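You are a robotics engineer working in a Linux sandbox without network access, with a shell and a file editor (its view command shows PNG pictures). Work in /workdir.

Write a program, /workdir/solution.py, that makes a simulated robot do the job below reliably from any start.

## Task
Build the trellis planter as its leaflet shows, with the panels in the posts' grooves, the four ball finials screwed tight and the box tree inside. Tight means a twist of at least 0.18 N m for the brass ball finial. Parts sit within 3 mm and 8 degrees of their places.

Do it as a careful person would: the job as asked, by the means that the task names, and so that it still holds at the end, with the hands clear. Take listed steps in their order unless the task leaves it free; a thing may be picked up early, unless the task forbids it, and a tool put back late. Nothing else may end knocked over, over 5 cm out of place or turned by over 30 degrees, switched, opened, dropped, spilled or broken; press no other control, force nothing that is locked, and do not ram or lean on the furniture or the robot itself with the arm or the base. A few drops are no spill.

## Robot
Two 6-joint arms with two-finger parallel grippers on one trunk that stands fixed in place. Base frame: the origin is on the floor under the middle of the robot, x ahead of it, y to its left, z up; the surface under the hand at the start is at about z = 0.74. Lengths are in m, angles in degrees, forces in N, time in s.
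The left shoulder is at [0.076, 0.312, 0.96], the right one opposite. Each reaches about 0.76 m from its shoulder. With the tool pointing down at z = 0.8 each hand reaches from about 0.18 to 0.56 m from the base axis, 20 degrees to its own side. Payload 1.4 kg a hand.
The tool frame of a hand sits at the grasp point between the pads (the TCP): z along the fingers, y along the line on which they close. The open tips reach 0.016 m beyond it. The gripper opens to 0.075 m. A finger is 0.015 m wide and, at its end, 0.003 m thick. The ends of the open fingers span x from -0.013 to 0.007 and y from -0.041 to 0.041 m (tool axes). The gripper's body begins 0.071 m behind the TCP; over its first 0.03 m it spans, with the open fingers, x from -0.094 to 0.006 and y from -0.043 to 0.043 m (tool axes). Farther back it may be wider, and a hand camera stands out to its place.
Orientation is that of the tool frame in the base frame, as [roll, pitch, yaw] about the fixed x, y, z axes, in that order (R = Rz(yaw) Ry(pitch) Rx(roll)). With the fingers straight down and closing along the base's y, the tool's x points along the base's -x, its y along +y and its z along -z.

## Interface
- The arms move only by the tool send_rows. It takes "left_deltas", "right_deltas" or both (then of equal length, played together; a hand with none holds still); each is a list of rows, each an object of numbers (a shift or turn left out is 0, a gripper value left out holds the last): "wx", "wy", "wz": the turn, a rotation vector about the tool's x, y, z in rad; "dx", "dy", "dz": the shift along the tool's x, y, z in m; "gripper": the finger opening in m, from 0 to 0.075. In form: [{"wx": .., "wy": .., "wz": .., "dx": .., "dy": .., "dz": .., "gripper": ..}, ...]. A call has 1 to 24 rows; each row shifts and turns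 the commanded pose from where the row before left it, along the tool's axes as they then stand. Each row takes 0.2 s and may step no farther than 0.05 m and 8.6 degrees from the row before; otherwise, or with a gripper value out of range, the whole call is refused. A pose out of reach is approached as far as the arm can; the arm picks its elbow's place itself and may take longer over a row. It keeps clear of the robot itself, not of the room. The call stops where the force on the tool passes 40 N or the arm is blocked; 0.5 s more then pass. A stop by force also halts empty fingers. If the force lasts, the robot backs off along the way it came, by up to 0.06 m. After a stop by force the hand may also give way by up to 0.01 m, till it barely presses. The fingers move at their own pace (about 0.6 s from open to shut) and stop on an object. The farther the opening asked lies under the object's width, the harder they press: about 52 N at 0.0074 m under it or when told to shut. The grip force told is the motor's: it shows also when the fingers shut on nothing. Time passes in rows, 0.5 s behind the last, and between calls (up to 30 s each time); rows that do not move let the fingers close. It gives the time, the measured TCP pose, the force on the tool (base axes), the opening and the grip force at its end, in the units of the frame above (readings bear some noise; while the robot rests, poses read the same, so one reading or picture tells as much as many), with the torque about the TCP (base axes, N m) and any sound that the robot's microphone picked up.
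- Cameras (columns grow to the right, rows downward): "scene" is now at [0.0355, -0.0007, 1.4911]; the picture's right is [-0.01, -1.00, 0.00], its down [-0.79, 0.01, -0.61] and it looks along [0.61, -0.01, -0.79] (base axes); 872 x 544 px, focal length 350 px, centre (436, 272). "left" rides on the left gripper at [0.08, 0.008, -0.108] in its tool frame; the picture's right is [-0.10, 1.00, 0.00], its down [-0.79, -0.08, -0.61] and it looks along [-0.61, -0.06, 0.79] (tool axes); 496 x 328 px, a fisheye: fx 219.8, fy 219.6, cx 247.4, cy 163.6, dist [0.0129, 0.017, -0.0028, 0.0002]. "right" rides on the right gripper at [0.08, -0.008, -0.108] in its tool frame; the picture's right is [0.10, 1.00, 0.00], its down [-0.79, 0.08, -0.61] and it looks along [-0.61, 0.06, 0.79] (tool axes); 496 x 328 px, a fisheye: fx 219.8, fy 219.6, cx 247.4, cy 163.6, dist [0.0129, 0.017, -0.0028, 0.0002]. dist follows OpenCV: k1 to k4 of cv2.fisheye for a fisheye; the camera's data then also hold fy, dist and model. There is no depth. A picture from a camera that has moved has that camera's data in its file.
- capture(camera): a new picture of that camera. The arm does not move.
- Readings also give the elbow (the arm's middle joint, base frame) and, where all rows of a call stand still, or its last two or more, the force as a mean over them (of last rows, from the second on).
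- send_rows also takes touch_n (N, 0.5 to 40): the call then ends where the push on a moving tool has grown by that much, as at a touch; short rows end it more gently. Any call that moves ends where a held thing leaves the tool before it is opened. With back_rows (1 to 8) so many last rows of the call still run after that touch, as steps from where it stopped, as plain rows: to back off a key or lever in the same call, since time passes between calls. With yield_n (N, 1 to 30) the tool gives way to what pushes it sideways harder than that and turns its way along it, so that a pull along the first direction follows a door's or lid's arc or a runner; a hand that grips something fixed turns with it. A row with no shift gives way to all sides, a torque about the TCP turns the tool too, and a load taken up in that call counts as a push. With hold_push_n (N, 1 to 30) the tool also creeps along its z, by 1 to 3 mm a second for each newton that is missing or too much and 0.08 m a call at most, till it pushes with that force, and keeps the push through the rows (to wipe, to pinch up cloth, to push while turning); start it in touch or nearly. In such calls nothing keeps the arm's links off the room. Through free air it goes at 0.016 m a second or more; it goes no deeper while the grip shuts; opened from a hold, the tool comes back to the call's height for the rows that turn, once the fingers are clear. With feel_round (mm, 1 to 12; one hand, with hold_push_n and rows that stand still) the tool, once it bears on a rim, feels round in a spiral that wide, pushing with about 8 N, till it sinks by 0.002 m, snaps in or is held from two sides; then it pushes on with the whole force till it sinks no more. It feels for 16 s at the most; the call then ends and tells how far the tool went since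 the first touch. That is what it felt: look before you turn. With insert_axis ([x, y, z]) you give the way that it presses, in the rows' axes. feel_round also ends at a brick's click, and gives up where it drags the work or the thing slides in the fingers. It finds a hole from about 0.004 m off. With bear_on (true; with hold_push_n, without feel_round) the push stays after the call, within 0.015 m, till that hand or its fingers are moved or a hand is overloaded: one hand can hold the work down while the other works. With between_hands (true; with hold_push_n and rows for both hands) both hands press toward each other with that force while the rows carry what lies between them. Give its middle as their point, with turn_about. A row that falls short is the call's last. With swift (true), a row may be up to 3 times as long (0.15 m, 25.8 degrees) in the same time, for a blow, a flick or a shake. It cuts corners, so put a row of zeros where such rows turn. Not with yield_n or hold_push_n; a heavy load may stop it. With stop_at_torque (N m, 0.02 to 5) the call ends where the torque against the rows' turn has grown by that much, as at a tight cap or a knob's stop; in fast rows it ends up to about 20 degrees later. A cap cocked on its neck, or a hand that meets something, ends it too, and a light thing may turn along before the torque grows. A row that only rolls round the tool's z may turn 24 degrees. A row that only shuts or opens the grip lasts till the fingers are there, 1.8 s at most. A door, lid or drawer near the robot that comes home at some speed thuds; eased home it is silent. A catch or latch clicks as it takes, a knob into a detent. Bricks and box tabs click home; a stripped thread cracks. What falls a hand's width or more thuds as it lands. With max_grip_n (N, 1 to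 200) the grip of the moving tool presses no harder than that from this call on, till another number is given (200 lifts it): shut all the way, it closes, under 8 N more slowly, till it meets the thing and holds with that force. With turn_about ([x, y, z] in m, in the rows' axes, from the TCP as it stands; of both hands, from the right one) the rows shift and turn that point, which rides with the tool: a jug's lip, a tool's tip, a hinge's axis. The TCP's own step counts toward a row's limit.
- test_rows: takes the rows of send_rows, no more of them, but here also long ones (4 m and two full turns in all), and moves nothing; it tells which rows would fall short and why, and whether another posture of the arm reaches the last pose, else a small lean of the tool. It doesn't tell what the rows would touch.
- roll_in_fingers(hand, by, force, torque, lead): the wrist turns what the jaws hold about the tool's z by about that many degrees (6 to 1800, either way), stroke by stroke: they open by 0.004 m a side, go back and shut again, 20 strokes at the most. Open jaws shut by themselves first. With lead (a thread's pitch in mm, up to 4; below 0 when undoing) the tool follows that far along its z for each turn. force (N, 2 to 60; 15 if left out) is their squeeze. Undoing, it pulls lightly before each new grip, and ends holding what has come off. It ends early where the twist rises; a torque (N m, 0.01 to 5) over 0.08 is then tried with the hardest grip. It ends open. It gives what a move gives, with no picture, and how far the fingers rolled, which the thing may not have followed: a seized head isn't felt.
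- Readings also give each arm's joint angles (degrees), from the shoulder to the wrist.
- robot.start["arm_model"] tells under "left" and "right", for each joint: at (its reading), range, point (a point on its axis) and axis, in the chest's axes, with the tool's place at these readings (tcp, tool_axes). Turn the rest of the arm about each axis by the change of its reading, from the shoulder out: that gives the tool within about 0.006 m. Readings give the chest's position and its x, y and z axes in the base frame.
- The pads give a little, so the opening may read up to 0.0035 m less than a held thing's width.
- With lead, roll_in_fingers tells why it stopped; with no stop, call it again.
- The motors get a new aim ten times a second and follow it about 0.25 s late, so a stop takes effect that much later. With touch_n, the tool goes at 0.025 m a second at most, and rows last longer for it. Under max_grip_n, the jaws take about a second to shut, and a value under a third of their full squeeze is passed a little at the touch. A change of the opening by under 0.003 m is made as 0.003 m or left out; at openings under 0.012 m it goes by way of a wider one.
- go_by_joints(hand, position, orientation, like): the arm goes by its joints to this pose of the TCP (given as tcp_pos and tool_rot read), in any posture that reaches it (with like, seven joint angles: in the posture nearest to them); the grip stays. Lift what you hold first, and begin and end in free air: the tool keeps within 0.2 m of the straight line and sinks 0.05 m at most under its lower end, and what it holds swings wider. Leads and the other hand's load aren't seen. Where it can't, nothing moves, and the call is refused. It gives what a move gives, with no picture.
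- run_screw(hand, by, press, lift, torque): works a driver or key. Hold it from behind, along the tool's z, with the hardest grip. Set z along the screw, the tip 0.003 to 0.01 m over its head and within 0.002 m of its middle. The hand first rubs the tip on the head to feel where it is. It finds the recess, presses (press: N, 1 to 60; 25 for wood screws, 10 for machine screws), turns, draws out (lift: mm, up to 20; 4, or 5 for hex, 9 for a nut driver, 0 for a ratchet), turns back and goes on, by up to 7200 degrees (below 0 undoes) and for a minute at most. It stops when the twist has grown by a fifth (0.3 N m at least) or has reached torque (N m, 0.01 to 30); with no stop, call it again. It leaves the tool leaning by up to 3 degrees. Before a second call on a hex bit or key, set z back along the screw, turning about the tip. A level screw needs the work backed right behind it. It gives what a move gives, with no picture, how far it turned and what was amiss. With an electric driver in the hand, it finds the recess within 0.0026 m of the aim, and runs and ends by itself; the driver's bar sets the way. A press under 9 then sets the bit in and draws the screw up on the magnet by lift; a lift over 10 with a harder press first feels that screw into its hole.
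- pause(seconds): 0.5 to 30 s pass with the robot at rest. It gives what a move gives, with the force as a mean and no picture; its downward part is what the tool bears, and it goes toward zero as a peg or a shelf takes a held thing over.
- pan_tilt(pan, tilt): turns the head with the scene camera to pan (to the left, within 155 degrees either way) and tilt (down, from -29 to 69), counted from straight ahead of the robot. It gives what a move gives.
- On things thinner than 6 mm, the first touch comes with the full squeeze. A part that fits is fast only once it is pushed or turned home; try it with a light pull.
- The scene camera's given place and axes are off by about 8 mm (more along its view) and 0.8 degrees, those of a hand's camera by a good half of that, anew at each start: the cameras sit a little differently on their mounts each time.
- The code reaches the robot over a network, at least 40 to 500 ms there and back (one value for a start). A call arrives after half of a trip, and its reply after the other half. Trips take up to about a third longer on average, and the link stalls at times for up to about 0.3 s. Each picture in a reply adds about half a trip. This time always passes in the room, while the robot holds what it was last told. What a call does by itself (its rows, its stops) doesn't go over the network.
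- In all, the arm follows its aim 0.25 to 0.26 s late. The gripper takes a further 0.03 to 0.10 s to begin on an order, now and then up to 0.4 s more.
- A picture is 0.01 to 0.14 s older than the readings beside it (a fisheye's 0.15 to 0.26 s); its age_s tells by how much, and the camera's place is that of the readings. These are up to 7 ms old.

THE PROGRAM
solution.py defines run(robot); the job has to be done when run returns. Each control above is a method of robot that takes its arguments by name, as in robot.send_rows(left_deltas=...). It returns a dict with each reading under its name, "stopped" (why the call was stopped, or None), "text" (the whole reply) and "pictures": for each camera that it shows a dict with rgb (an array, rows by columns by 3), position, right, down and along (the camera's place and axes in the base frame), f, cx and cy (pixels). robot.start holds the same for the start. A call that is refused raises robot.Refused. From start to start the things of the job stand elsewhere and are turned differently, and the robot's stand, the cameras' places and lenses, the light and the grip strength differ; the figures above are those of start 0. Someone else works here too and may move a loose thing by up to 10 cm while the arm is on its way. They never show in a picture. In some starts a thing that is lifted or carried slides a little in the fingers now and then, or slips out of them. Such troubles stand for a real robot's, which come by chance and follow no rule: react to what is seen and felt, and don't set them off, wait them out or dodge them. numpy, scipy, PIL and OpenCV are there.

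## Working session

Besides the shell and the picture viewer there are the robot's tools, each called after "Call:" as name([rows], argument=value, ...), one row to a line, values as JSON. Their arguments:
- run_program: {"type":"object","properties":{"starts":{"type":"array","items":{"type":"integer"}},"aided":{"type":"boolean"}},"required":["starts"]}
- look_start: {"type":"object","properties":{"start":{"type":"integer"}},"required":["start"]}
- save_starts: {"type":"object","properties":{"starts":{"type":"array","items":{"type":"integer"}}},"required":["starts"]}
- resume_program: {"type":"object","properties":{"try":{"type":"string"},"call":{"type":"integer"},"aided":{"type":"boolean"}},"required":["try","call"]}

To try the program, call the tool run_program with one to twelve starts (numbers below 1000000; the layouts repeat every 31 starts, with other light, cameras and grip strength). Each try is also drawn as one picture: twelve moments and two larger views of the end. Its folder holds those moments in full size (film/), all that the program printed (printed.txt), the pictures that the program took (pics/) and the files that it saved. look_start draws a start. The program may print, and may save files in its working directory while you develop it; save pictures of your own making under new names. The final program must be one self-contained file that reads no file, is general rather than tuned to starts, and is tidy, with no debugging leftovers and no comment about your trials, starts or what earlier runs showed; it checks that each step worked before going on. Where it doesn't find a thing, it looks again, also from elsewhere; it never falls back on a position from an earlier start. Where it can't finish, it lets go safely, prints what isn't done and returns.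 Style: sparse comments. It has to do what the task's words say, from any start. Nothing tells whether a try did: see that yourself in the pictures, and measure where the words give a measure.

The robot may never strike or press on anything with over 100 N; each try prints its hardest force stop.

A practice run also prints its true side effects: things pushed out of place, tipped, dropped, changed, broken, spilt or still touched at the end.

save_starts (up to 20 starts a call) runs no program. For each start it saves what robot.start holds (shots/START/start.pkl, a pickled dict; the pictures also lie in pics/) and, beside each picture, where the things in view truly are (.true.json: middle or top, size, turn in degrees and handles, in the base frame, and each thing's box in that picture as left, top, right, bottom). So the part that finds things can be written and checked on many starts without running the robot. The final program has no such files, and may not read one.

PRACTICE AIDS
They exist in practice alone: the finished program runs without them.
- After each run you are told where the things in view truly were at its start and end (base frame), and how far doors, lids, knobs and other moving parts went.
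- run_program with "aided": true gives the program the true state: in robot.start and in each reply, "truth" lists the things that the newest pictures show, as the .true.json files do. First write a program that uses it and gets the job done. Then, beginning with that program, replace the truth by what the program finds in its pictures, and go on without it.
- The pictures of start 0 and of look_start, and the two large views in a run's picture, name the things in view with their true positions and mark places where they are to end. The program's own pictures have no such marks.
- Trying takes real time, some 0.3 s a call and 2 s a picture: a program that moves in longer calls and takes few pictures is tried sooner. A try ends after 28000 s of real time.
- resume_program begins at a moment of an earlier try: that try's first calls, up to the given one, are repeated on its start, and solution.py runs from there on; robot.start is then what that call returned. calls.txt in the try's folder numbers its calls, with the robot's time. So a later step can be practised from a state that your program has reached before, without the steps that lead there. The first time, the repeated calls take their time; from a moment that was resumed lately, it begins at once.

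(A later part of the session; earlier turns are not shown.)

Call:
run_program(starts=[44,45,46,47,48,49,50,51,52,53,54,55], aided=true)

```text
start 44: the program ran to its end; ended at 579 s after 267 calls; force stops 1, the hardest at 40 N; side effects: tp base is still touched; picture: runs/028_start44/film.png
truly, at the start (base frame, m): slate base middle [0.566, -0.032, 0.807], turned -114.0 degrees; grooved corner post middle [0.482, 0.177, 0.791], turned -67.0 degrees; trellis panel middle [0.431, 0.296, 0.792], turned -67.0 degrees; grooved corner post middle [0.536, 0.2, 0.791], turned 23.0 degrees; trellis panel middle [0.485, 0.319, 0.792], turned -67.0 degrees; grooved corner post middle [0.589, 0.222, 0.791], turned 113.0 degrees; trellis panel middle [0.538, 0.342, 0.792], turned -67.0 degrees; grooved corner post middle [0.642, 0.245, 0.791], turned -157.0 degrees; trellis panel middle [0.591, 0.365, 0.792], turned -67.0 degrees; square top rim middle [0.522, -0.228, 0.762], turned -94.0 degrees; potted box tree middle [0.661, -0.292, 0.838], turned -94.0 degrees; brass ball finial middle [0.414, -0.387, 0.756], turned -106.0 degrees; brass ball finial middle [0.589, -0.377, 0.756], turned -93.0 degrees; brass ball finial middle [0.534, -0.359, 0.756], turned -106.0 degrees; brass ball finial middle [0.51, -0.417, 0.756], turned -115.0 degrees; glass drip pan middle [0.483, 0.505, 0.75], turned -90.0 degrees
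truly, at the end (base frame, m): slate base middle [0.331, 0.011, 0.807], turned -91.0 degrees; grooved corner post middle [0.482, 0.177, 0.791], turned -67.0 degrees; trellis panel middle [0.431, 0.296, 0.792], turned -67.0 degrees; grooved corner post middle [0.536, 0.2, 0.791], turned 23.0 degrees; trellis panel middle [0.485, 0.319, 0.792], turned -67.0 degrees; grooved corner post middle [0.589, 0.222, 0.791], turned 113.0 degrees; trellis panel middle [0.538, 0.342, 0.792], turned -67.0 degrees; grooved corner post middle [0.642, 0.245, 0.791], turned -157.0 degrees; trellis panel middle [0.591, 0.365, 0.792], turned -67.0 degrees; square top rim middle [0.522, -0.228, 0.762], turned -94.0 degrees; potted box tree middle [0.661, -0.292, 0.838], turned -94.0 degrees; brass ball finial middle [0.374, -0.283, 0.756], turned -87.0 degrees; brass ball finial middle [0.589, -0.377, 0.756], turned -93.0 degrees; brass ball finial middle [0.534, -0.359, 0.756], turned -106.0 degrees; brass ball finial middle [0.51, -0.417, 0.756], turned -115.0 degrees; rim rest middle [0.522, -0.228, 0.748], turned -94.0 degrees
finial 0.3
reached regroup/4 troubles ['slide_base/4: the arm was stopped on its way', 'thread_on/4: the finial slipped out of the fingers', 'seek/4: the finial is not to be found', 'seek/4: the finial is not to be found', 'seek/4: the finial is not to be found'] 5 cpu 102

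start 45: the program ran to its end; ended at 552 s after 229 calls; force stops 0; side effects: none; picture: runs/028_start45/film.png
truly, at the start (base frame, m): slate base middle [0.537, -0.002, 0.807], turned -107.0 degrees; grooved corner post middle [0.425, 0.201, 0.791], turned -94.0 degrees; trellis panel middle [0.434, 0.331, 0.792], turned -94.0 degrees; grooved corner post middle [0.483, 0.197, 0.791], turned -4.0 degrees; trellis panel middle [0.492, 0.326, 0.792], turned -94.0 degrees; grooved corner post middle [0.541, 0.193, 0.791], turned 86.0 degrees; trellis panel middle [0.55, 0.322, 0.792], turned -94.0 degrees; grooved corner post middle [0.599, 0.188, 0.791], turned 176.0 degrees; trellis panel middle [0.608, 0.318, 0.792], turned -94.0 degrees; square top rim middle [0.515, -0.203, 0.762], turned -88.0 degrees; potted box tree middle [0.676, -0.191, 0.838], turned -80.0 degrees; brass ball finial middle [0.327, -0.205, 0.756], turned -58.0 degrees; brass ball finial middle [0.384, -0.269, 0.756], turned -109.0 degrees; brass ball finial middle [0.544, -0.342, 0.756], turned -69.0 degrees; brass ball finial middle [0.603, -0.413, 0.756], turned -53.0 degrees; rim rest middle [0.515, -0.203, 0.748], turned -88.0 degrees
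truly, at the end (base frame, m): slate base middle [0.342, 0.024, 0.807], turned -92.0 degrees; grooved corner post middle [0.425, 0.201, 0.791], turned -94.0 degrees; trellis panel middle [0.247, 0.19, 0.743], turned -126.0 degrees; grooved corner post middle [0.483, 0.197, 0.791], turned -4.0 degrees; trellis panel middle [0.492, 0.326, 0.792], turned -94.0 degrees; grooved corner post middle [0.541, 0.193, 0.791], turned 86.0 degrees; trellis panel middle [0.55, 0.322, 0.792], turned -94.0 degrees; grooved corner post middle [0.599, 0.188, 0.791], turned 176.0 degrees; trellis panel middle [0.608, 0.318, 0.792], turned -94.0 degrees; square top rim middle [0.515, -0.203, 0.762], turned -88.0 degrees; potted box tree middle [0.676, -0.191, 0.838], turned -80.0 degrees; brass ball finial middle [0.327, -0.205, 0.756], turned -58.0 degrees; brass ball finial middle [0.384, -0.269, 0.756], turned -109.0 degrees; brass ball finial middle [0.544, -0.342, 0.756], turned -69.0 degrees; brass ball finial middle [0.603, -0.413, 0.756], turned -53.0 degrees; glass drip pan middle [0.433, 0.555, 0.75], turned -90.0 degrees
panel 0.6
reached regroup/4 troubles ['slide_in/4: the panel slipped out of the fingers', 'seek/4: a pose is out of reach', 'seek/4: a pose is out of reach', 'seek/4: a pose is out of reach', 'seek/4: a pose is out of reach', 'seek/4: a pose is out of reach'] 8 cpu 99

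start 46: the program ran to its end; ended at 561 s after 231 calls; force stops 0; side effects: none; picture: runs/028_start46/film.png
truly, at the start (base frame, m): slate base middle [0.555, 0.016, 0.807], turned -123.0 degrees; grooved corner post middle [0.3, 0.291, 0.791], turned -100.0 degrees; trellis panel middle [0.323, 0.419, 0.792], turned -100.0 degrees; grooved corner post middle [0.358, 0.281, 0.791], turned -10.0 degrees; trellis panel middle [0.38, 0.409, 0.792], turned -100.0 degrees; grooved corner post middle [0.415, 0.27, 0.791], turned 80.0 degrees; trellis panel middle [0.437, 0.398, 0.792], turned -100.0 degrees; grooved corner post middle [0.472, 0.26, 0.791], turned 170.0 degrees; trellis panel middle [0.495, 0.388, 0.792], turned -100.0 degrees; square top rim middle [0.478, -0.19, 0.762], turned -87.0 degrees; potted box tree middle [0.645, -0.223, 0.838], turned -67.0 degrees; brass ball finial middle [0.365, -0.279, 0.756], turned -85.0 degrees; brass ball finial middle [0.299, -0.308, 0.756], turned -111.0 degrees; brass ball finial middle [0.533, -0.332, 0.756], turned -59.0 degrees; brass ball finial middle [0.371, -0.356, 0.756], turned -112.0 degrees; panel rack middle [0.399, 0.349, 0.753], turned -100.0 degrees
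truly, at the end (base frame, m): slate base middle [0.327, 0.03, 0.807], turned -92.0 degrees; grooved corner post middle [0.3, 0.291, 0.791], turned -100.0 degrees; trellis panel middle [0.323, 0.419, 0.792], turned -100.0 degrees; grooved corner post middle [0.358, 0.281, 0.791], turned -10.0 degrees; trellis panel middle [0.38, 0.409, 0.792], turned -100.0 degrees; grooved corner post middle [0.415, 0.27, 0.791], turned 80.0 degrees; trellis panel middle [0.437, 0.398, 0.792], turned -100.0 degrees; grooved corner post middle [0.472, 0.26, 0.791], turned 170.0 degrees; trellis panel middle [0.495, 0.388, 0.792], turned -100.0 degrees; square top rim middle [0.478, -0.19, 0.762], turned -87.0 degrees; potted box tree middle [0.494, 0.069, 0.779], turned -62.0 degrees; brass ball finial middle [0.365, -0.279, 0.756], turned -85.0 degrees; brass ball finial middle [0.299, -0.308, 0.756], turned -111.0 degrees; brass ball finial middle [0.533, -0.332, 0.756], turned -59.0 degrees; brass ball finial middle [0.371, -0.356, 0.756], turned -112.0 degrees; rim rest middle [0.478, -0.19, 0.748], turned -87.0 degrees
tree 1.0
reached regroup/4 troubles ['centre_in/4: the tree slipped out of the fingers', 'seek/4: a pose is out of reach', 'seek/4: a pose is out of reach', 'seek/4: a pose is out of reach', 'seek/4: a pose is out of reach'] 5 cpu 190

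start 47: the program ran to its end; ended at 538 s after 194 calls; force stops 0; side effects: none; picture: runs/028_start47/film.png
truly, at the start (base frame, m): slate base middle [0.534, 0.027, 0.807], turned -66.0 degrees; grooved corner post middle [0.323, 0.283, 0.791], turned -109.0 degrees; trellis panel middle [0.366, 0.405, 0.792], turned -109.0 degrees; grooved corner post middle [0.378, 0.264, 0.791], turned -19.0 degrees; trellis panel middle [0.421, 0.386, 0.792], turned -109.0 degrees; grooved corner post middle [0.433, 0.244, 0.791], turned 71.0 degrees; trellis panel middle [0.476, 0.367, 0.792], turned -109.0 degrees; grooved corner post middle [0.488, 0.225, 0.791], turned 161.0 degrees; trellis panel middle [0.531, 0.348, 0.792], turned -109.0 degrees; square top rim middle [0.446, -0.186, 0.762], turned -105.0 degrees; potted box tree middle [0.613, -0.259, 0.838], turned -81.0 degrees; brass ball finial middle [0.306, -0.258, 0.756], turned -51.0 degrees; brass ball finial middle [0.295, -0.335, 0.756], turned -56.0 degrees; brass ball finial middle [0.477, -0.315, 0.756], turned -70.0 degrees; brass ball finial middle [0.601, -0.407, 0.756], turned -74.0 degrees; rim rest middle [0.446, -0.186, 0.748], turned -105.0 degrees
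truly, at the end (base frame, m): slate base middle [0.326, 0.016, 0.807], turned -88.0 degrees; grooved corner post middle [0.323, 0.283, 0.791], turned -109.0 degrees; trellis panel middle [0.366, 0.405, 0.792], turned -109.0 degrees; grooved corner post middle [0.378, 0.264, 0.791], turned -19.0 degrees; trellis panel middle [0.421, 0.386, 0.792], turned -109.0 degrees; grooved corner post middle [0.433, 0.244, 0.791], turned 71.0 degrees; trellis panel middle [0.476, 0.367, 0.792], turned -109.0 degrees; grooved corner post middle [0.488, 0.225, 0.791], turned 161.0 degrees; trellis panel middle [0.531, 0.348, 0.792], turned -109.0 degrees; square top rim middle [0.445, -0.185, 0.762], turned -106.0 degrees; potted box tree middle [0.593, -0.29, 0.78], turned 53.0 degrees; brass ball finial middle [0.306, -0.258, 0.756], turned -51.0 degrees; brass ball finial middle [0.295, -0.335, 0.756], turned -56.0 degrees; brass ball finial middle [0.477, -0.315, 0.756], turned -70.0 degrees; brass ball finial middle [0.601, -0.407, 0.756], turned -74.0 degrees; rim rest middle [0.446, -0.186, 0.748], turned -105.0 degrees
tree 0.3
reached regroup/4 troubles ['centre_in/4: the tree slipped out of the fingers', 'seek/4: a pose is out of reach', 'seek/4: a pose is out of reach'] 3 cpu 194

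start 48: the program ran to its end; ended at 630 s after 233 calls; force stops 0; side effects: none; picture: runs/028_start48/film.png
truly, at the start (base frame, m): slate base middle [0.566, 0.026, 0.807], turned -56.0 degrees; grooved corner post middle [0.298, 0.314, 0.791], turned -111.0 degrees; trellis panel middle [0.344, 0.436, 0.792], turned -111.0 degrees; grooved corner post middle [0.352, 0.294, 0.791], turned -21.0 degrees; trellis panel middle [0.398, 0.415, 0.792], turned -111.0 degrees; grooved corner post middle [0.406, 0.273, 0.791], turned 69.0 degrees; trellis panel middle [0.452, 0.395, 0.792], turned -111.0 degrees; grooved corner post middle [0.46, 0.253, 0.791], turned 159.0 degrees; trellis panel middle [0.507, 0.374, 0.792], turned -111.0 degrees; square top rim middle [0.352, -0.131, 0.762], turned -108.0 degrees; potted box tree middle [0.619, -0.19, 0.838], turned -111.0 degrees; brass ball finial middle [0.43, -0.266, 0.756], turned -83.0 degrees; brass ball finial middle [0.288, -0.312, 0.756], turned -102.0 degrees; brass ball finial middle [0.527, -0.323, 0.756], turned -119.0 degrees; brass ball finial middle [0.577, -0.385, 0.756], turned -88.0 degrees; rim rest middle [0.352, -0.131, 0.748], turned -108.0 degrees
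truly, at the end (base frame, m): slate base middle [0.322, 0.068, 0.807], turned -88.0 degrees; grooved corner post middle [0.389, 0.089, 0.778], turned 149.0 degrees; trellis panel middle [0.344, 0.436, 0.792], turned -111.0 degrees; grooved corner post middle [0.352, 0.294, 0.791], turned -21.0 degrees; grooved corner post middle [0.406, 0.273, 0.791], turned 69.0 degrees; trellis panel middle [0.452, 0.395, 0.792], turned -111.0 degrees; grooved corner post middle [0.46, 0.253, 0.791], turned 159.0 degrees; trellis panel middle [0.507, 0.374, 0.792], turned -111.0 degrees; square top rim middle [0.352, -0.131, 0.762], turned -108.0 degrees; potted box tree middle [0.619, -0.19, 0.838], turned -111.0 degrees; brass ball finial middle [0.43, -0.266, 0.756], turned -83.0 degrees; brass ball finial middle [0.288, -0.312, 0.756], turned -102.0 degrees; brass ball finial middle [0.527, -0.323, 0.756], turned -119.0 degrees; brass ball finial middle [0.577, -0.385, 0.756], turned -88.0 degrees; panel rack middle [0.406, 0.354, 0.753], turned -111.0 degrees; planter leaflet middle [0.802, -0.03, 0.873], turned -92.0 degrees
post 1.0
solution.py:2057: UserWarning: Gimbal lock detected. Setting third angle to zero since it is not possible to uniquely determine all angles.
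  if after: after(self,r,*a,**k)
reached regroup/4 troubles ['slide_in/4: the post slipped out of the fingers', 'seek/4: the post is not to be found', 'seek/4: the post is not to be found'] 3 cpu 110

start 49: the program ran to its end; ended at 607 s after 226 calls; force stops 0; side effects: none; picture: runs/028_start49/film.png
truly, at the start (base frame, m): slate base middle [0.554, 0.041, 0.807], turned -128.0 degrees; grooved corner post middle [0.353, 0.303, 0.791], turned -101.0 degrees; trellis panel middle [0.377, 0.43, 0.792], turned -101.0 degrees; grooved corner post middle [0.409, 0.292, 0.791], turned -11.0 degrees; trellis panel middle [0.434, 0.419, 0.792], turned -101.0 degrees; grooved corner post middle [0.466, 0.281, 0.791], turned 79.0 degrees; trellis panel middle [0.491, 0.408, 0.792], turned -101.0 degrees; grooved corner post middle [0.523, 0.269, 0.791], turned 169.0 degrees; trellis panel middle [0.548, 0.397, 0.792], turned -101.0 degrees; square top rim middle [0.479, -0.176, 0.762], turned -91.0 degrees; potted box tree middle [0.615, -0.215, 0.838], turned -76.0 degrees; brass ball finial middle [0.411, -0.302, 0.756], turned -103.0 degrees; brass ball finial middle [0.338, -0.271, 0.756], turned -79.0 degrees; brass ball finial middle [0.54, -0.282, 0.756], turned -93.0 degrees; brass ball finial middle [0.441, -0.351, 0.756], turned -123.0 degrees; rim rest middle [0.479, -0.176, 0.748], turned -91.0 degrees
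truly, at the end (base frame, m): slate base middle [0.331, 0.022, 0.807], turned -95.0 degrees; grooved corner post middle [0.353, 0.303, 0.791], turned -101.0 degrees; trellis panel middle [0.377, 0.43, 0.792], turned -101.0 degrees; grooved corner post middle [0.409, 0.292, 0.791], turned -11.0 degrees; trellis panel middle [0.434, 0.419, 0.792], turned -101.0 degrees; grooved corner post middle [0.466, 0.281, 0.791], turned 79.0 degrees; trellis panel middle [0.491, 0.408, 0.792], turned -101.0 degrees; grooved corner post middle [0.523, 0.269, 0.791], turned 169.0 degrees; trellis panel middle [0.548, 0.397, 0.792], turned -101.0 degrees; square top rim middle [0.479, -0.176, 0.762], turned -91.0 degrees; potted box tree middle [0.468, 0.003, 0.783], turned 129.0 degrees; brass ball finial middle [0.411, -0.302, 0.756], turned -103.0 degrees; brass ball finial middle [0.338, -0.271, 0.756], turned -79.0 degrees; brass ball finial middle [0.54, -0.282, 0.756], turned -93.0 degrees; brass ball finial middle [0.441, -0.351, 0.756], turned -123.0 degrees; rim rest middle [0.479, -0.176, 0.748], turned -91.0 degrees
tree 1.0
reached regroup/4 troubles ['centre_in/4: the tree slipped out of the fingers', 'seek/4: the tree is not to be found', 'seek/4: the tree is not to be found'] 3 cpu 179

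start 50: the program ran to its end; ended at 513 s after 227 calls; force stops 0; side effects: tp ball0 on the floor; picture: runs/028_start50/film.png
truly, at the start (base frame, m): slate base middle [0.51, -0.007, 0.807], turned -92.0 degrees; grooved corner post middle [0.379, 0.192, 0.791], turned -83.0 degrees; trellis panel middle [0.364, 0.321, 0.792], turned -83.0 degrees; grooved corner post middle [0.437, 0.199, 0.791], turned 7.0 degrees; trellis panel middle [0.422, 0.328, 0.792], turned -83.0 degrees; grooved corner post middle [0.494, 0.205, 0.791], turned 97.0 degrees; trellis panel middle [0.48, 0.335, 0.792], turned -83.0 degrees; grooved corner post middle [0.552, 0.212, 0.791], turned -173.0 degrees; trellis panel middle [0.537, 0.341, 0.792], turned -83.0 degrees; square top rim middle [0.424, -0.192, 0.762], turned -97.0 degrees; potted box tree middle [0.616, -0.243, 0.838], turned -77.0 degrees; brass ball finial middle [0.291, -0.273, 0.756], turned -100.0 degrees; brass ball finial middle [0.522, -0.369, 0.756], turned -76.0 degrees; brass ball finial middle [0.399, -0.337, 0.756], turned -57.0 degrees; brass ball finial middle [0.517, -0.308, 0.756], turned -94.0 degrees; panel rack middle [0.457, 0.277, 0.753], turned -83.0 degrees
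truly, at the end (base frame, m): slate base middle [0.333, 0.035, 0.807], turned -87.0 degrees; grooved corner post middle [0.379, 0.192, 0.791], turned -83.0 degrees; trellis panel middle [0.364, 0.321, 0.792], turned -83.0 degrees; grooved corner post middle [0.437, 0.199, 0.791], turned 7.0 degrees; trellis panel middle [0.422, 0.328, 0.792], turned -83.0 degrees; grooved corner post middle [0.494, 0.205, 0.791], turned 97.0 degrees; trellis panel middle [0.48, 0.335, 0.792], turned -83.0 degrees; grooved corner post middle [0.552, 0.212, 0.791], turned -173.0 degrees; trellis panel middle [0.537, 0.341, 0.792], turned -83.0 degrees; square top rim middle [0.424, -0.192, 0.762], turned -97.0 degrees; potted box tree middle [0.616, -0.243, 0.838], turned -77.0 degrees; brass ball finial middle [0.522, -0.369, 0.756], turned -76.0 degrees; brass ball finial middle [0.399, -0.337, 0.756], turned -57.0 degrees; brass ball finial middle [0.517, -0.308, 0.756], turned -94.0 degrees; panel rack middle [0.457, 0.277, 0.753], turned -83.0 degrees; rim rest middle [0.424, -0.192, 0.748], turned -97.0 degrees
finial 1.0
reached regroup/4 troubles ['thread_on/4: the finial slipped out of the fingers', 'seek/4: the finial is not to be found', 'seek/4: the finial is not to be found'] 3 cpu 55

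start 51: the program ran to its end; ended at 536 s after 241 calls; force stops 0; side effects: none; picture: runs/028_start51/film.png
truly, at the start (base frame, m): slate base middle [0.563, 0.014, 0.807], turned -123.0 degrees; grooved corner post middle [0.397, 0.21, 0.791], turned -62.0 degrees; trellis panel middle [0.336, 0.325, 0.792], turned -62.0 degrees; grooved corner post middle [0.448, 0.238, 0.791], turned 28.0 degrees; trellis panel middle [0.387, 0.352, 0.792], turned -62.0 degrees; grooved corner post middle [0.499, 0.265, 0.791], turned 118.0 degrees; trellis panel middle [0.438, 0.38, 0.792], turned -62.0 degrees; grooved corner post middle [0.55, 0.293, 0.791], turned -152.0 degrees; trellis panel middle [0.489, 0.407, 0.792], turned -62.0 degrees; square top rim middle [0.453, -0.183, 0.762], turned -90.0 degrees; potted box tree middle [0.613, -0.191, 0.838], turned -91.0 degrees; brass ball finial middle [0.373, -0.294, 0.756], turned -124.0 degrees; brass ball finial middle [0.443, -0.419, 0.756], turned -62.0 degrees; brass ball finial middle [0.424, -0.309, 0.756], turned -59.0 degrees; brass ball finial middle [0.52, -0.329, 0.756], turned -95.0 degrees; panel rack middle [0.438, 0.318, 0.753], turned -62.0 degrees
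truly, at the end (base frame, m): slate base middle [0.342, 0.014, 0.807], turned -94.0 degrees; grooved corner post middle [0.397, 0.21, 0.791], turned -62.0 degrees; trellis panel middle [0.336, 0.325, 0.792], turned -62.0 degrees; grooved corner post middle [0.448, 0.238, 0.791], turned 28.0 degrees; trellis panel middle [0.387, 0.352, 0.792], turned -62.0 degrees; grooved corner post middle [0.499, 0.265, 0.791], turned 118.0 degrees; trellis panel middle [0.438, 0.38, 0.792], turned -62.0 degrees; grooved corner post middle [0.55, 0.293, 0.791], turned -152.0 degrees; trellis panel middle [0.489, 0.407, 0.792], turned -62.0 degrees; square top rim middle [0.453, -0.183, 0.762], turned -90.0 degrees; potted box tree middle [0.613, -0.191, 0.838], turned -91.0 degrees; brass ball finial middle [0.466, 0.02, 0.753], turned -101.0 degrees; brass ball finial middle [0.443, -0.419, 0.756], turned -62.0 degrees; brass ball finial middle [0.424, -0.309, 0.756], turned -59.0 degrees; brass ball finial middle [0.52, -0.329, 0.756], turned -95.0 degrees; panel rack middle [0.438, 0.318, 0.753], turned -62.0 degrees
finial 1.0
reached seek/4 troubles ['thread_on/4: the finial slipped out of the fingers', 'seek/4: the finial is not to be found', 'seek/4: the finial is not to be found'] 3 cpu 65

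start 52: the program ran to its end; ended at 531 s after 249 calls; force stops 0; side effects: none; picture: runs/028_start52/film.png
truly, at the start (base frame, m): slate base middle [0.564, 0.009, 0.807], turned -93.0 degrees; grooved corner post middle [0.328, 0.225, 0.791], turned -74.0 degrees; trellis panel middle [0.291, 0.349, 0.792], turned -74.0 degrees; grooved corner post middle [0.384, 0.241, 0.791], turned 16.0 degrees; trellis panel middle [0.347, 0.366, 0.792], turned -74.0 degrees; grooved corner post middle [0.439, 0.258, 0.791], turned 106.0 degrees; trellis panel middle [0.402, 0.382, 0.792], turned -74.0 degrees; grooved corner post middle [0.495, 0.274, 0.791], turned -164.0 degrees; trellis panel middle [0.458, 0.399, 0.792], turned -74.0 degrees; square top rim middle [0.447, -0.19, 0.762], turned -89.0 degrees; potted box tree middle [0.622, -0.255, 0.838], turned -72.0 degrees; brass ball finial middle [0.304, -0.258, 0.756], turned -124.0 degrees; brass ball finial middle [0.355, -0.328, 0.756], turned -64.0 degrees; brass ball finial middle [0.511, -0.315, 0.756], turned -111.0 degrees; brass ball finial middle [0.429, -0.315, 0.756], turned -124.0 degrees; rim rest middle [0.447, -0.19, 0.748], turned -89.0 degrees
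truly, at the end (base frame, m): slate base middle [0.328, 0.011, 0.807], turned -98.0 degrees; grooved corner post middle [0.281, 0.074, 0.809], turned -97.0 degrees; trellis panel middle [0.291, 0.349, 0.792], turned -74.0 degrees; grooved corner post middle [0.384, 0.241, 0.791], turned 16.0 degrees; trellis panel middle [0.347, 0.366, 0.792], turned -74.0 degrees; grooved corner post middle [0.439, 0.258, 0.791], turned 106.0 degrees; trellis panel middle [0.402, 0.382, 0.792], turned -74.0 degrees; grooved corner post middle [0.495, 0.274, 0.791], turned -164.0 degrees; trellis panel middle [0.458, 0.399, 0.792], turned -74.0 degrees; square top rim middle [0.447, -0.19, 0.762], turned -89.0 degrees; potted box tree middle [0.622, -0.255, 0.838], turned -72.0 degrees; brass ball finial middle [0.304, -0.258, 0.756], turned -124.0 degrees; brass ball finial middle [0.355, -0.328, 0.756], turned -64.0 degrees; brass ball finial middle [0.511, -0.315, 0.756], turned -111.0 degrees; brass ball finial middle [0.429, -0.315, 0.756], turned -124.0 degrees; panel rack middle [0.39, 0.321, 0.753], turned -74.0 degrees
post 1.0
solution.py:2057: UserWarning: Gimbal lock detected. Setting third angle to zero since it is not possible to uniquely determine all angles.
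  if after: after(self,r,*a,**k)
reached regroup/4 troubles ['slide_in/4: the post slipped out of the fingers', 'seek/4: a pose is out of reach', 'seek/4: a pose is out of reach', 'seek/4: a pose is out of reach', 'seek/4: a pose is out of reach', 'seek/4: a pose is out of reach'] 10 cpu 114

start 53: the program ran to its end; ended at 674 s after 266 calls; force stops 0; side effects: none; picture: runs/028_start53/film.png
truly, at the start (base frame, m): slate base middle [0.522, -0.011, 0.807], turned -81.0 degrees; grooved corner post middle [0.372, 0.204, 0.791], turned -84.0 degrees; trellis panel middle [0.358, 0.334, 0.792], turned -84.0 degrees; grooved corner post middle [0.429, 0.21, 0.791], turned 6.0 degrees; trellis panel middle [0.416, 0.34, 0.792], turned -84.0 degrees; grooved corner post middle [0.487, 0.216, 0.791], turned 96.0 degrees; trellis panel middle [0.474, 0.345, 0.792], turned -84.0 degrees; grooved corner post middle [0.545, 0.222, 0.791], turned -174.0 degrees; trellis panel middle [0.532, 0.351, 0.792], turned -84.0 degrees; square top rim middle [0.388, -0.201, 0.762], turned -85.0 degrees; potted box tree middle [0.608, -0.181, 0.838], turned -91.0 degrees; brass ball finial middle [0.532, -0.24, 0.756], turned -66.0 degrees; brass ball finial middle [0.525, -0.354, 0.756], turned -105.0 degrees; brass ball finial middle [0.591, -0.354, 0.756], turned -79.0 degrees; brass ball finial middle [0.587, -0.417, 0.756], turned -121.0 degrees; glass drip pan middle [0.433, 0.555, 0.75], turned -90.0 degrees
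truly, at the end (base frame, m): slate base middle [0.327, 0.027, 0.807], turned -88.0 degrees; grooved corner post middle [0.372, 0.204, 0.791], turned -84.0 degrees; trellis panel middle [0.358, 0.334, 0.792], turned -84.0 degrees; grooved corner post middle [0.429, 0.21, 0.791], turned 6.0 degrees; trellis panel middle [0.416, 0.34, 0.792], turned -84.0 degrees; grooved corner post middle [0.487, 0.216, 0.791], turned 96.0 degrees; trellis panel middle [0.474, 0.345, 0.792], turned -84.0 degrees; grooved corner post middle [0.545, 0.222, 0.791], turned -174.0 degrees; trellis panel middle [0.532, 0.351, 0.792], turned -84.0 degrees; square top rim middle [0.388, -0.201, 0.762], turned -85.0 degrees; potted box tree middle [0.608, -0.181, 0.838], turned -91.0 degrees; brass ball finial middle [0.532, -0.24, 0.756], turned -66.0 degrees; brass ball finial middle [0.591, -0.354, 0.756], turned -79.0 degrees; brass ball finial middle [0.587, -0.417, 0.756], turned -121.0 degrees; rim rest middle [0.388, -0.201, 0.748], turned -85.0 degrees; glass drip pan middle [0.433, 0.555, 0.75], turned -90.0 degrees
finial 0.0
reached regroup/4 troubles ['thread_on/4: the finial slipped out of the fingers', 'seek/4: the finial is not to be found', 'seek/4: the finial is not to be found'] 3 cpu 99

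start 54: the program ran to its end; ended at 683 s after 305 calls; force stops 0; side effects: none; picture: runs/028_start54/film.png
truly, at the start (base frame, m): slate base middle [0.545, 0.013, 0.807], turned -103.0 degrees; grooved corner post middle [0.337, 0.297, 0.791], turned -111.0 degrees; trellis panel middle [0.384, 0.418, 0.792], turned -111.0 degrees; grooved corner post middle [0.391, 0.276, 0.791], turned -21.0 degrees; trellis panel middle [0.438, 0.397, 0.792], turned -111.0 degrees; grooved corner post middle [0.445, 0.255, 0.791], turned 69.0 degrees; trellis panel middle [0.492, 0.377, 0.792], turned -111.0 degrees; grooved corner post middle [0.5, 0.234, 0.791], turned 159.0 degrees; trellis panel middle [0.546, 0.356, 0.792], turned -111.0 degrees; square top rim middle [0.463, -0.181, 0.762], turned -81.0 degrees; potted box tree middle [0.631, -0.236, 0.838], turned -95.0 degrees; brass ball finial middle [0.4, -0.302, 0.756], turned -75.0 degrees; brass ball finial middle [0.533, -0.349, 0.756], turned -74.0 degrees; brass ball finial middle [0.486, -0.308, 0.756], turned -82.0 degrees; brass ball finial middle [0.394, -0.361, 0.756], turned -122.0 degrees; rim rest middle [0.463, -0.181, 0.748], turned -81.0 degrees
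truly, at the end (base frame, m): slate base middle [0.332, 0.021, 0.807], turned -86.0 degrees; grooved corner post middle [0.337, 0.297, 0.791], turned -111.0 degrees; trellis panel middle [0.384, 0.418, 0.792], turned -111.0 degrees; grooved corner post middle [0.391, 0.276, 0.791], turned -21.0 degrees; trellis panel middle [0.438, 0.397, 0.792], turned -111.0 degrees; grooved corner post middle [0.445, 0.255, 0.791], turned 69.0 degrees; trellis panel middle [0.492, 0.377, 0.792], turned -111.0 degrees; grooved corner post middle [0.5, 0.234, 0.791], turned 159.0 degrees; trellis panel middle [0.546, 0.356, 0.792], turned -111.0 degrees; square top rim middle [0.463, -0.181, 0.762], turned -81.0 degrees; potted box tree middle [0.631, -0.236, 0.838], turned -95.0 degrees; brass ball finial middle [0.4, -0.302, 0.756], turned -75.0 degrees; brass ball finial middle [0.533, -0.349, 0.756], turned -74.0 degrees; brass ball finial middle [0.486, -0.308, 0.756], turned -82.0 degrees; brass ball finial middle [0.359, -0.263, 0.756], turned -120.0 degrees; glass drip pan middle [0.433, 0.555, 0.75], turned -90.0 degrees
finial 0.3
reached regroup/4 troubles ['slide_base/4: the fingers do not get round the base', 'thread_on/4: the finial slipped out of the fingers', 'seek/4: the finial is not to be found', 'seek/4: the finial is not to be found'] 4 cpu 100

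start 55: the program ran to its end; ended at 620 s after 241 calls; force stops 0; side effects: none; picture: runs/028_start55/film.png
truly, at the start (base frame, m): slate base middle [0.563, 0.009, 0.807], turned -90.0 degrees; grooved corner post middle [0.319, 0.273, 0.791], turned -104.0 degrees; trellis panel middle [0.351, 0.399, 0.792], turned -104.0 degrees; grooved corner post middle [0.375, 0.259, 0.791], turned -14.0 degrees; trellis panel middle [0.407, 0.385, 0.792], turned -104.0 degrees; grooved corner post middle [0.431, 0.244, 0.791], turned 76.0 degrees; trellis panel middle [0.463, 0.371, 0.792], turned -104.0 degrees; grooved corner post middle [0.488, 0.23, 0.791], turned 166.0 degrees; trellis panel middle [0.519, 0.356, 0.792], turned -104.0 degrees; square top rim middle [0.415, -0.187, 0.762], turned -107.0 degrees; potted box tree middle [0.643, -0.238, 0.838], turned -93.0 degrees; brass ball finial middle [0.521, -0.363, 0.756], turned -106.0 degrees; brass ball finial middle [0.375, -0.349, 0.756], turned -108.0 degrees; brass ball finial middle [0.548, -0.289, 0.756], turned -80.0 degrees; brass ball finial middle [0.428, -0.311, 0.756], turned -52.0 degrees; rim rest middle [0.415, -0.187, 0.748], turned -107.0 degrees
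truly, at the end (base frame, m): slate base middle [0.33, 0.026, 0.807], turned -95.0 degrees; grooved corner post middle [0.319, 0.273, 0.791], turned -104.0 degrees; trellis panel middle [0.351, 0.399, 0.792], turned -104.0 degrees; grooved corner post middle [0.375, 0.259, 0.791], turned -14.0 degrees; trellis panel middle [0.407, 0.385, 0.792], turned -104.0 degrees; grooved corner post middle [0.431, 0.244, 0.791], turned 76.0 degrees; trellis panel middle [0.463, 0.371, 0.792], turned -104.0 degrees; grooved corner post middle [0.488, 0.23, 0.791], turned 166.0 degrees; trellis panel middle [0.519, 0.356, 0.792], turned -104.0 degrees; square top rim middle [0.415, -0.187, 0.762], turned -107.0 degrees; potted box tree middle [0.643, -0.238, 0.838], turned -93.0 degrees; brass ball finial middle [0.312, -0.15, 0.756], turned -73.0 degrees; brass ball finial middle [0.428, -0.311, 0.756], turned -52.0 degrees; rim rest middle [0.415, -0.187, 0.748], turned -107.0 degrees; glass drip pan middle [0.433, 0.555, 0.75], turned -90.0 degrees; panel rack middle [0.422, 0.324, 0.753], turned -104.0 degrees
finial 0.6
reached regroup/4 troubles ['thread_on/4: the finial slipped out of the fingers', 'seek/4: the finial is not to be found', 'seek/4: the finial is not to be found'] 3 cpu 80
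```

```bash
cd /workdir; for s in 44 52; do echo "#### $s"; sed -n '/TROUBLE \(thread\|slide_in\|centre\)/,$p' runs/028_start$s/log.txt | cut -c1-170 | head -75; done
```

```text
#### 44
TROUBLE thread_on/4 the finial slipped out of the fingers call 122
Traceback (most recent call last):
  File "solution.py", line 2132, in drop
    arm.line(arm.pose)
    ~~~~~~~~^^^^^^^^^^
  File "solution.py", line 934, in line
    return self.follow([q for q, _ in solved], **options)
           ~~~~~~~~~~~^^^^^^^^^^^^^^^^^^^^^^^^^^^^^^^^^^^
  File "solution.py", line 2086, in _follow2
    try: return _follow(self,path,**k)
                ~~~~~~~^^^^^^^^^^^^^^^
  File "solution.py", line 915, in follow
    raise Trouble(f'the {self.held.kind} slipped out of the fingers')
<run_path>.Trouble: the finial slipped out of the fingers
gaps [0.0526, 0.0] q [array([-40.,   4., 100.,  75.,  90., -13.]), array([ 4., 21., 93., 67., 90., -2.])] truth [('ate base', [0.331, 0.011, 0.807], -91.0, 0), ('ner post
== regroup/4 call 122 t 199 real 366
   !! 123 send_rows None ['stops so far: 1, the hardest at 40 N']
   !! 124 send_rows None ['stops so far: 1, the hardest at 40 N']
   !! 125 send_rows None ['stops so far: 1, the hardest at 40 N']
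   !! 126 send_rows None ['stops so far: 1, the hardest at 40 N']
   !! 127 pan_tilt None ['stops so far: 1, the hardest at 40 N']
   look 54 call 128 base 0.95 moved [ 3.3 -3.2 -0. ] [-0.   0.   2.6] (0.3s)
   look 55 call 128 panel+post+rack 0.98 moved [-0.3  0.2  0.2] [-0. -0.  0.] (0.5s)
   look 56 call 128 rim 0.94 moved [6.2 0.4 0. ] [-0.  -0.   2.9] (0.2s)
   look 57 call 128 tree 0.93 moved [-5.1 -6.3 -0. ] [ 0. -0.  0.] (0.1s)
== seek/4 call 128 t 207 real 385
   !! 129 pan_tilt None ['stops so far: 1, the hardest at 40 N']
cost -4 of 36
   !! 131 send_rows None ['stops so far: 1, the hardest at 40 N']
   !! 132 send_rows None ['stops so far: 1, the hardest at 40 N']
   look 58 call 133 base 0.79 moved [-3.2 -1.9 -3.6] [-0.4  0.6  0.2] (0.3s)
   look 59 call 133 panel+post+rack 0.82 moved [-0.4  1.5 -1.2] [-0.1  0.1  0.3] (0.7s)
peer 60 right [ 0.374 -0.274  0.74 ] [374.4 -272.3 811.9 | 179.6 20.4 -175.5]
      guess [382.0 -274.0 740.0 | 0.0 0.0 0.0] -> [383.0 -275.0 740.0 | -0.3 0.1 -0.0] [ 6.8 66.8] 0.10 merit -16.6
      guess [367.0 -274.0 749.1 | 0.0 77.0 0.0] -> [369.6 -274.4 749.9 | -0.0 76.8 0.9] [ 0.8 60.2] 0.01 merit -20.3
      guess [367.6 -278.9 749.1 | 0.0 77.0 15.0] -> [370.8 -279.4 749.6 | -0.3 76.8 16.0] [ 1.1 60. ] 0.02 merit -19.9
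      guess [373.5 -283.5 749.1 | 0.0 77.0 30.0] -> [372.6 -280.3 749.2 | 2.8 76.9 23.4] [ 1.3 59.6] 0.02 merit -19.6
      guess [380.6 -287.4 749.1 | 0.0 77.0 45.0] -> [376.4 -284.8 749.0 | 2.1 77.8 38.0] [ 2.4 57.8] 0.04 merit -17.8
      guess [394.9 -300.4 749.1 | 0.0 77.0 105.0] -> [393.6 -293.3 750.1 | 0.9 76.9 105.9] [ 0. 52.] 0.00 merit -18.2
      guess [399.5 -294.5 749.1 | -0.0 77.0 120.0] -> [398.3 -290.9 749.9 | 0.0 77.0 119.3] [ 0.1 54.6] 0.00 merit -19.1
      guess [407.4 -291.4 749.1 | 0.0 77.0 135.0] -> [403.9 -288.0 749.1 | -0.1 76.9 132.7] [ 0.  57.5] 0.00 merit -20.1
      guess [402.5 -283.5 749.1 | 0.0 77.0 150.0] -> [405.0 -282.0 750.3 | -3.0 77.0 151.3] [ 0.  63.6] 0.00 merit -22.3
      guess [412.4 -278.9 749.1 | 0.0 77.0 165.0] -> [409.4 -278.3 749.0 | -0.3 76.8 165.1] [ 0. 62.] 0.00 merit -21.7
      guess [405.0 -274.0 749.1 | 0.0 77.0 180.0] -> [406.3 -273.0 750.5 | -0.6 76.6 -177.0] [ 0.  62.8] 0.00 merit -22.0
      guess [404.4 -269.1 749.1 | 0.0 77.0 -165.0] -> [405.4 -268.5 750.5 | -0.2 76.5 -162.7] [ 0.  62.4] 0.00 merit -21.8
      guess [402.5 -264.5 749.1 | 0.0 77.0 -150.0] -> [404.9 -266.7 750.4 | 1.6 76.5 -154.9] [ 0.  62.3] 0.00 merit -21.8
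      guess [403.4 -264.6 749.1 | 0.0 77.0 -135.0] -> [401.4 -260.0 750.1 | -1.2 76.8 -132.6] [ 0. 64.] 0.00 merit -22.4
      guess [399.5 -261.5 749.1 | 0.0 77.0 -120.0] -> [397.1 -257.5 750.2 | -0.5 76.4 -117.1] [ 0.  57.9] 0.00 merit -20.3
      guess [394.9 -263.6 749.1 | -0.0 77.0 -105.0] -> [394.6 -257.1 750.1 | 0.2 76.9 -106.5] [ 0.  55.7] 0.00 merit -19.5
      guess [386.0 -247.0 749.1 | -0.0 77.0 -90.0] -> [388.1 -254.0 750.2 | -0.0 76.9 -90.0] [ 0.  53.1] 0.00 merit -18.6
      guess [388.5 -265.5 749.1 | 0.0 77.0 -60.0] -> [384.1 -258.4 748.3 | -0.0 77.0 -60.2] [ 0.  46.7] 0.00 merit -16.4
      guess [380.6 -268.6 749.1 | 0.0 77.0 -45.0] -> [378.3 -261.8 748.9 | -0.4 77.0 -44.9] [ 2.8 54.8] 0.05 merit -16.3
      guess [381.5 -268.5 749.1 | -0.0 77.0 -30.0] -> [377.6 -264.5 748.0 | 0.1 76.8 -31.2] [ 2.8 55.4] 0.05 merit -16.6
      guess [375.6 -273.1 749.1 | -0.0 77.0 -15.0] -> [373.5 -267.7 749.2 | -0.5 77.0 -21.2] [ 1.4 57.8] 0.02 merit -18.9
      guess [378.3 -261.8 748.9 | -0.4 77.0 -44.9] -> [376.7 -260.6 748.7 | 17.6 66.1 -31.2] [ 2.2 48.3] 0.05 merit -14.7
      guess [384.1 -258.4 748.3 | -0.0 77.0 -60.2] -> [379.0 -260.2 746.6 | 19.8 57.1 -36.9] [ 4.1 51.8] 0.08 merit -14.0
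      guess [383.0 -275.0 740.0 | -0.3 0.1 -0.0] -> [383.3 -275.3 739.7 | -1.2 1.5 -0.1] [ 6.9 66.4] 0.10 merit -16.3
      guess [377.6 -264.5 748.0 | 0.1 76.8 -31.2] -> [378.7 -263.4 743.8 | 5.9 65.8 -28.6] [ 2.2 53.7] 0.04 merit -16.5
      guess [421.7 -377.1 740.0 | 0.0 0.0 0.0] -> [419.7 -377.5 739.9 | -0.0 0.0 -0.0] [ 0.  51.2] 0.00 merit -17.9
cost -4 of 36
   !! 134 send_rows None ['stops so far: 1, the hardest at 40 N']
   !! 135 send_rows None ['stops so far: 1, the hardest at 40 N']
   !! 136 send_rows None ['stops so far: 1, the hardest at 40 N']
   look 61 call 137 base 0.77 moved [-3.3  1.1  0.5] [0.1 0.3 0.5] (0.2s)
   look 62 call 137 panel+post+rack 0.75 moved [-0.5  1.   0.2] [-0.  -0.   0.2] (0.6s)
peer 63 right [ 0.377 -0.28   0.74 ] [377.1 -280.8 810.2 | -179.9 0.3 -176.7]
      guess [385.0 -272.0 740.0 | 0.0 0.0 0.0] -> [384.0 -275.3 739.4 | -0.0 -0.2 0.0] [ 5.3 61.4] 0.09 merit -16.2
      guess [362.0 -276.0 749.1 | 0.0 77.0 0.0] -> [365.9 -277.3 750.5 | -3.6 77.9 0.5] [ 1.3 54.6] 0.02 merit -17.8
      guess [362.6 -280.9 749.1 | 0.0 77.0 15.0] -> [366.6 -281.8 750.3 | 0.4 76.7 18.8] [ 1.7 54.4] 0.03 merit -17.3
      guess [379.5 -296.5 749.1 | -0.0 77.0 60.0] -> [377.4 -292.4 749.5 | -0.1 76.8 60.8] [ 0.5 46.3] 0.01 merit -15.7
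      guess [393.9 -298.4 749.1 | 0.0 77.0 105.0] -> [391.0 -294.0 748.9 | 1.2 76.5 104.6] [ 0.1 49.6] 0.00 merit -17.3
      guess [398.5 -296.5 749.1 | -0.0 77.0 120.0] -> [395.9 -292.3 749.4 | 0.2 77.0 119.4] [ 0. 52.] 0.00 merit -18.2
      guess [406.4 -293.4 749.1 | 0.0 77.0 135.0] -> [400.7 -289.2 748.8 | -0.0 76.8 134.1] [ 0.  53.4] 0.00 merit -18.7
      guess [397.5 -285.5 749.1 | 0.0 77.0 150.0] -> [398.3 -283.6 749.4 | -2.9 77.2 156.4] [ 0.2 58.1] 0.00 merit -20.1
      guess [407.4 -276.9 749.1 | 0.0 77.0 165.0] -> [401.2 -278.9 748.7 | -2.5 77.0 169.0] [ 0.3 59.7] 0.00 merit -20.6
#### 52
TROUBLE slide_in/4 the post slipped out of the fingers call 131
Traceback (most recent call last):
  File "solution.py", line 2132, in drop
    arm.line(arm.pose)
    ~~~~~~~~^^^^^^^^^^
  File "solution.py", line 934, in line
    return self.follow([q for q, _ in solved], **options)
           ~~~~~~~~~~~^^^^^^^^^^^^^^^^^^^^^^^^^^^^^^^^^^^
  File "solution.py", line 2086, in _follow2
    try: return _follow(self,path,**k)
                ~~~~~~~^^^^^^^^^^^^^^^
  File "solution.py", line 915, in follow
    raise Trouble(f'the {self.held.kind} slipped out of the fingers')
<run_path>.Trouble: the post slipped out of the fingers
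gaps [0.0, 0.0405] q [array([ 47.,   9.,  94.,  70.,  82., -48.]), array([-38.,   4., 100.,  76.,  90., -12.])] truth [('ate base', [0.328, 0.011, 0.807], -98.0, 0), ('ne
== regroup/4 call 131 t 236 real 457
   look 54 call 137 base 0.93 moved [ 3.  -1.4 -0. ] [-0.   0.   2.3] (0.3s)
   look 55 call 137 panel+post+rack 0.82 moved [-9.6  3.1 -0.1] [-0.  -0.  -0.5] (0.6s)
   look 56 call 137 rim 0.93 moved [7.9 0.5 0. ] [ 0. -0. -3.] (0.2s)
   look 57 call 137 tree 0.95 moved [ 2.2  6.  -0. ] [-0.  0.  0.] (0.2s)
== seek/4 call 137 t 245 real 474
cost -4 of 63
   look 58 call 142 base 0.75 moved [ 1.2 -4.9  1.3] [-0.3 -0.1  0.7] (0.3s)
   look 59 call 142 panel+post+rack 0.88 moved [-0.5  1.1  0.2] [0.  0.  0.4] (0.6s)
peer 60 left [0.29  0.08  0.766] [288.8 81.4 890.9 | 179.8 19.6 136.2]
      guess [286.0 76.0 766.0 | 0.0 0.0 0.0] -> [280.8 77.0 766.7 | -0.3 -0.2 -4.9] [  3.6 171.2] 0.02 merit -56.4
      guess [282.0 80.0 766.0 | 0.0 0.0 15.0] -> [280.5 77.6 766.9 | -0.4 -0.2 -4.7] [  3.9 171.5] 0.02 merit -56.1
      guess [286.0 80.0 766.0 | 0.0 0.0 30.0] -> [281.3 77.3 766.6 | -0.3 -0.3 -4.2] [  4.2 171. ] 0.02 merit -55.6
      guess [290.0 76.0 766.0 | 0.0 0.0 45.0] -> [290.0 74.1 766.2 | -0.1 0.8 47.5] [  0.  149.7] 0.00 merit -52.4
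      guess [286.0 80.0 766.0 | 0.0 0.0 60.0] -> [288.3 75.5 766.9 | 0.8 1.1 52.7] [  0.4 149.4] 0.00 merit -51.9
      guess [286.0 80.0 766.0 | 0.0 0.0 75.0] -> [287.9 75.9 767.2 | 0.6 1.1 53.9] [  0.6 162.3] 0.00 merit -56.2
      guess [296.5 16.9 778.0 | -15.0 90.0 0.0] -> [296.2 33.4 777.7 | -17.5 89.6 -17.9] [ 0.4 87.3] 0.00 merit -30.1
      guess [296.8 18.5 778.0 | -30.0 90.0 0.0] -> [296.8 36.9 777.5 | -2.2 88.8 10.6] [ 0.4 89.8] 0.00 merit -31.0
      guess [299.6 13.6 778.0 | -45.0 90.0 0.0] -> [316.1 12.8 781.7 | 121.6 89.4 168.0] [ 0.  89.6] 0.00 merit -31.3
      guess [288.5 -21.2 778.0 | -60.0 90.0 0.0] -> [272.5 -12.3 775.6 | -34.2 89.3 13.0] [ 0.1 87.7] 0.00 merit -30.6
      guess [294.9 -25.5 778.0 | -75.0 90.0 0.0] -> [301.2 -28.2 781.2 | 170.9 89.1 -122.4] [  4.2 121.1] 0.03 merit -38.2
      guess [302.0 -11.0 778.0 | -90.0 90.0 0.0] -> [260.6 0.3 777.0 | -33.3 89.8 17.6] [ 0.2 92.5] 0.00 merit -32.1
      guess [313.1 2.5 778.0 | -105.0 90.0 0.0] -> [341.4 17.5 777.1 | 57.1 89.4 -169.7] [ 0.  67.1] 0.00 merit -23.5
      guess [327.5 10.8 778.0 | -120.0 90.0 0.0] -> [342.7 18.5 779.0 | 112.2 89.0 -113.7] [ 0.  65.2] 0.00 merit -22.8
      guess [336.4 29.6 778.0 | -135.0 90.0 0.0] -> [337.5 46.2 778.9 | 113.5 89.6 -80.0] [  0.1 112.8] 0.00 merit -39.3
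      guess [343.2 38.5 778.0 | -150.0 90.0 0.0] -> [337.3 39.2 782.5 | 167.8 88.3 -22.6] [  0.3 113.3] 0.00 merit -39.3
      guess [375.5 16.9 778.0 | -165.0 90.0 0.0] -> [379.3 16.1 779.0 | 7.0 89.1 -179.7] [  1.4 100.1] 0.01 merit -33.7
      guess [342.7 18.5 779.0 | 112.2 89.0 -113.7] -> [339.2 57.0 783.1 | -179.3 78.0 -7.3] [ 0.1 73.5] 0.00 merit -25.6
      guess [341.4 17.5 777.1 | 57.1 89.4 -169.7] -> [336.2 40.1 782.7 | -118.4 70.3 53.9] [  0.3 101. ] 0.00 merit -35.0
      guess [296.2 33.4 777.7 | -17.5 89.6 -17.9] -> [318.9 51.0 804.3 | -161.8 60.7 -170.3] [ 0.  75.6] 0.00 merit -26.4
      guess [272.5 -12.3 775.6 | -34.2 89.3 13.0] -> [277.0 -11.5 791.9 | 89.3 63.1 134.7] [  0.  102.5] 0.00 merit -35.8
      guess [279.8 77.1 766.0 | -0.0 0.0 -95.5] -> [280.0 77.2 766.1 | -0.0 -0.1 -95.2] [ 16.5 149.6] 0.11 merit -35.9
cost 996 of 2
TROUBLE seek/4 a pose is out of reach call 144
Traceback (most recent call last):
  File "solution.py", line 2056, in g
    r=f(self,*a,**k)
  File "solution.py", line 1422, in peer
    self.fly(arm, pose, FULL_OPENING)
    ~~~~~~~~^^^^^^^^^^^^^^^^^^^^^^^^^
  File "solution.py", line 1230, in fly
    arm.swing(goal, opening=opening)
    ~~~~~~~~~^^^^^^^^^^^^^^^^^^^^^^^
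  File "solution.py", line 952, in swing
    raise Trouble('a pose is out of reach')
<run_path>.Trouble: a pose is out of reach
gaps [0.0751, 0.0524] q [array([ 44.,   3., 116.,  42.,  90.,   0.]), array([-38.,   4., 100.,  76.,  90., -12.])] truth [('ate base', [0.328, 0.011, 0.807], -98.0, 0), (
== regroup/4 call 144 t 268 real 518
   look 61 call 150 base 0.93 moved [ 2.6 -2.4  0. ] [-0.   0.   2.6] (0.3s)
   look 62 call 150 panel+post+rack 0.82 moved [-3.6  0.3  0. ] [ 0.   0.  -0.2] (0.6s)
   look 63 call 150 rim 0.94 moved [0.3 0.9 0.1] [-0. -0.  3.] (0.2s)
   look 64 call 150 tree 0.95 moved [-4.9 -2.3 -0. ] [0. 0. 0.] (0.2s)
== seek/4 call 150 t 278 real 537
cost -4 of 63
   look 65 call 155 base 0.75 moved [ 3.1 -0.4  2.9] [ 0.2 -0.4 -0. ] (0.3s)
   look 66 call 155 panel+post+rack 0.78 moved [0.3 0.6 1.6] [ 0.3 -0.1  0. ] (0.9s)
peer 67 right [0.278 0.074 0.766] [276.3 73.9 886.3 | 179.8 19.2 -120.0]
      guess [294.0 98.0 740.0 | 0.0 0.0 0.0] -> [291.3 104.6 741.1 | -0.4 -0.1 -5.1] [ 1.1 97. ] 0.01 merit -32.8
      guess [282.0 78.0 766.0 | 0.0 0.0 15.0] -> [281.3 78.8 766.2 | 0.5 0.3 -3.5] [  1.8 148.9] 0.01 merit -50.3
      guess [302.0 98.0 740.0 | 0.0 0.0 30.0] -> [295.2 89.5 738.0 | -0.3 -2.3 51.9] [ 0.  69.6] 0.00 merit -24.4
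```

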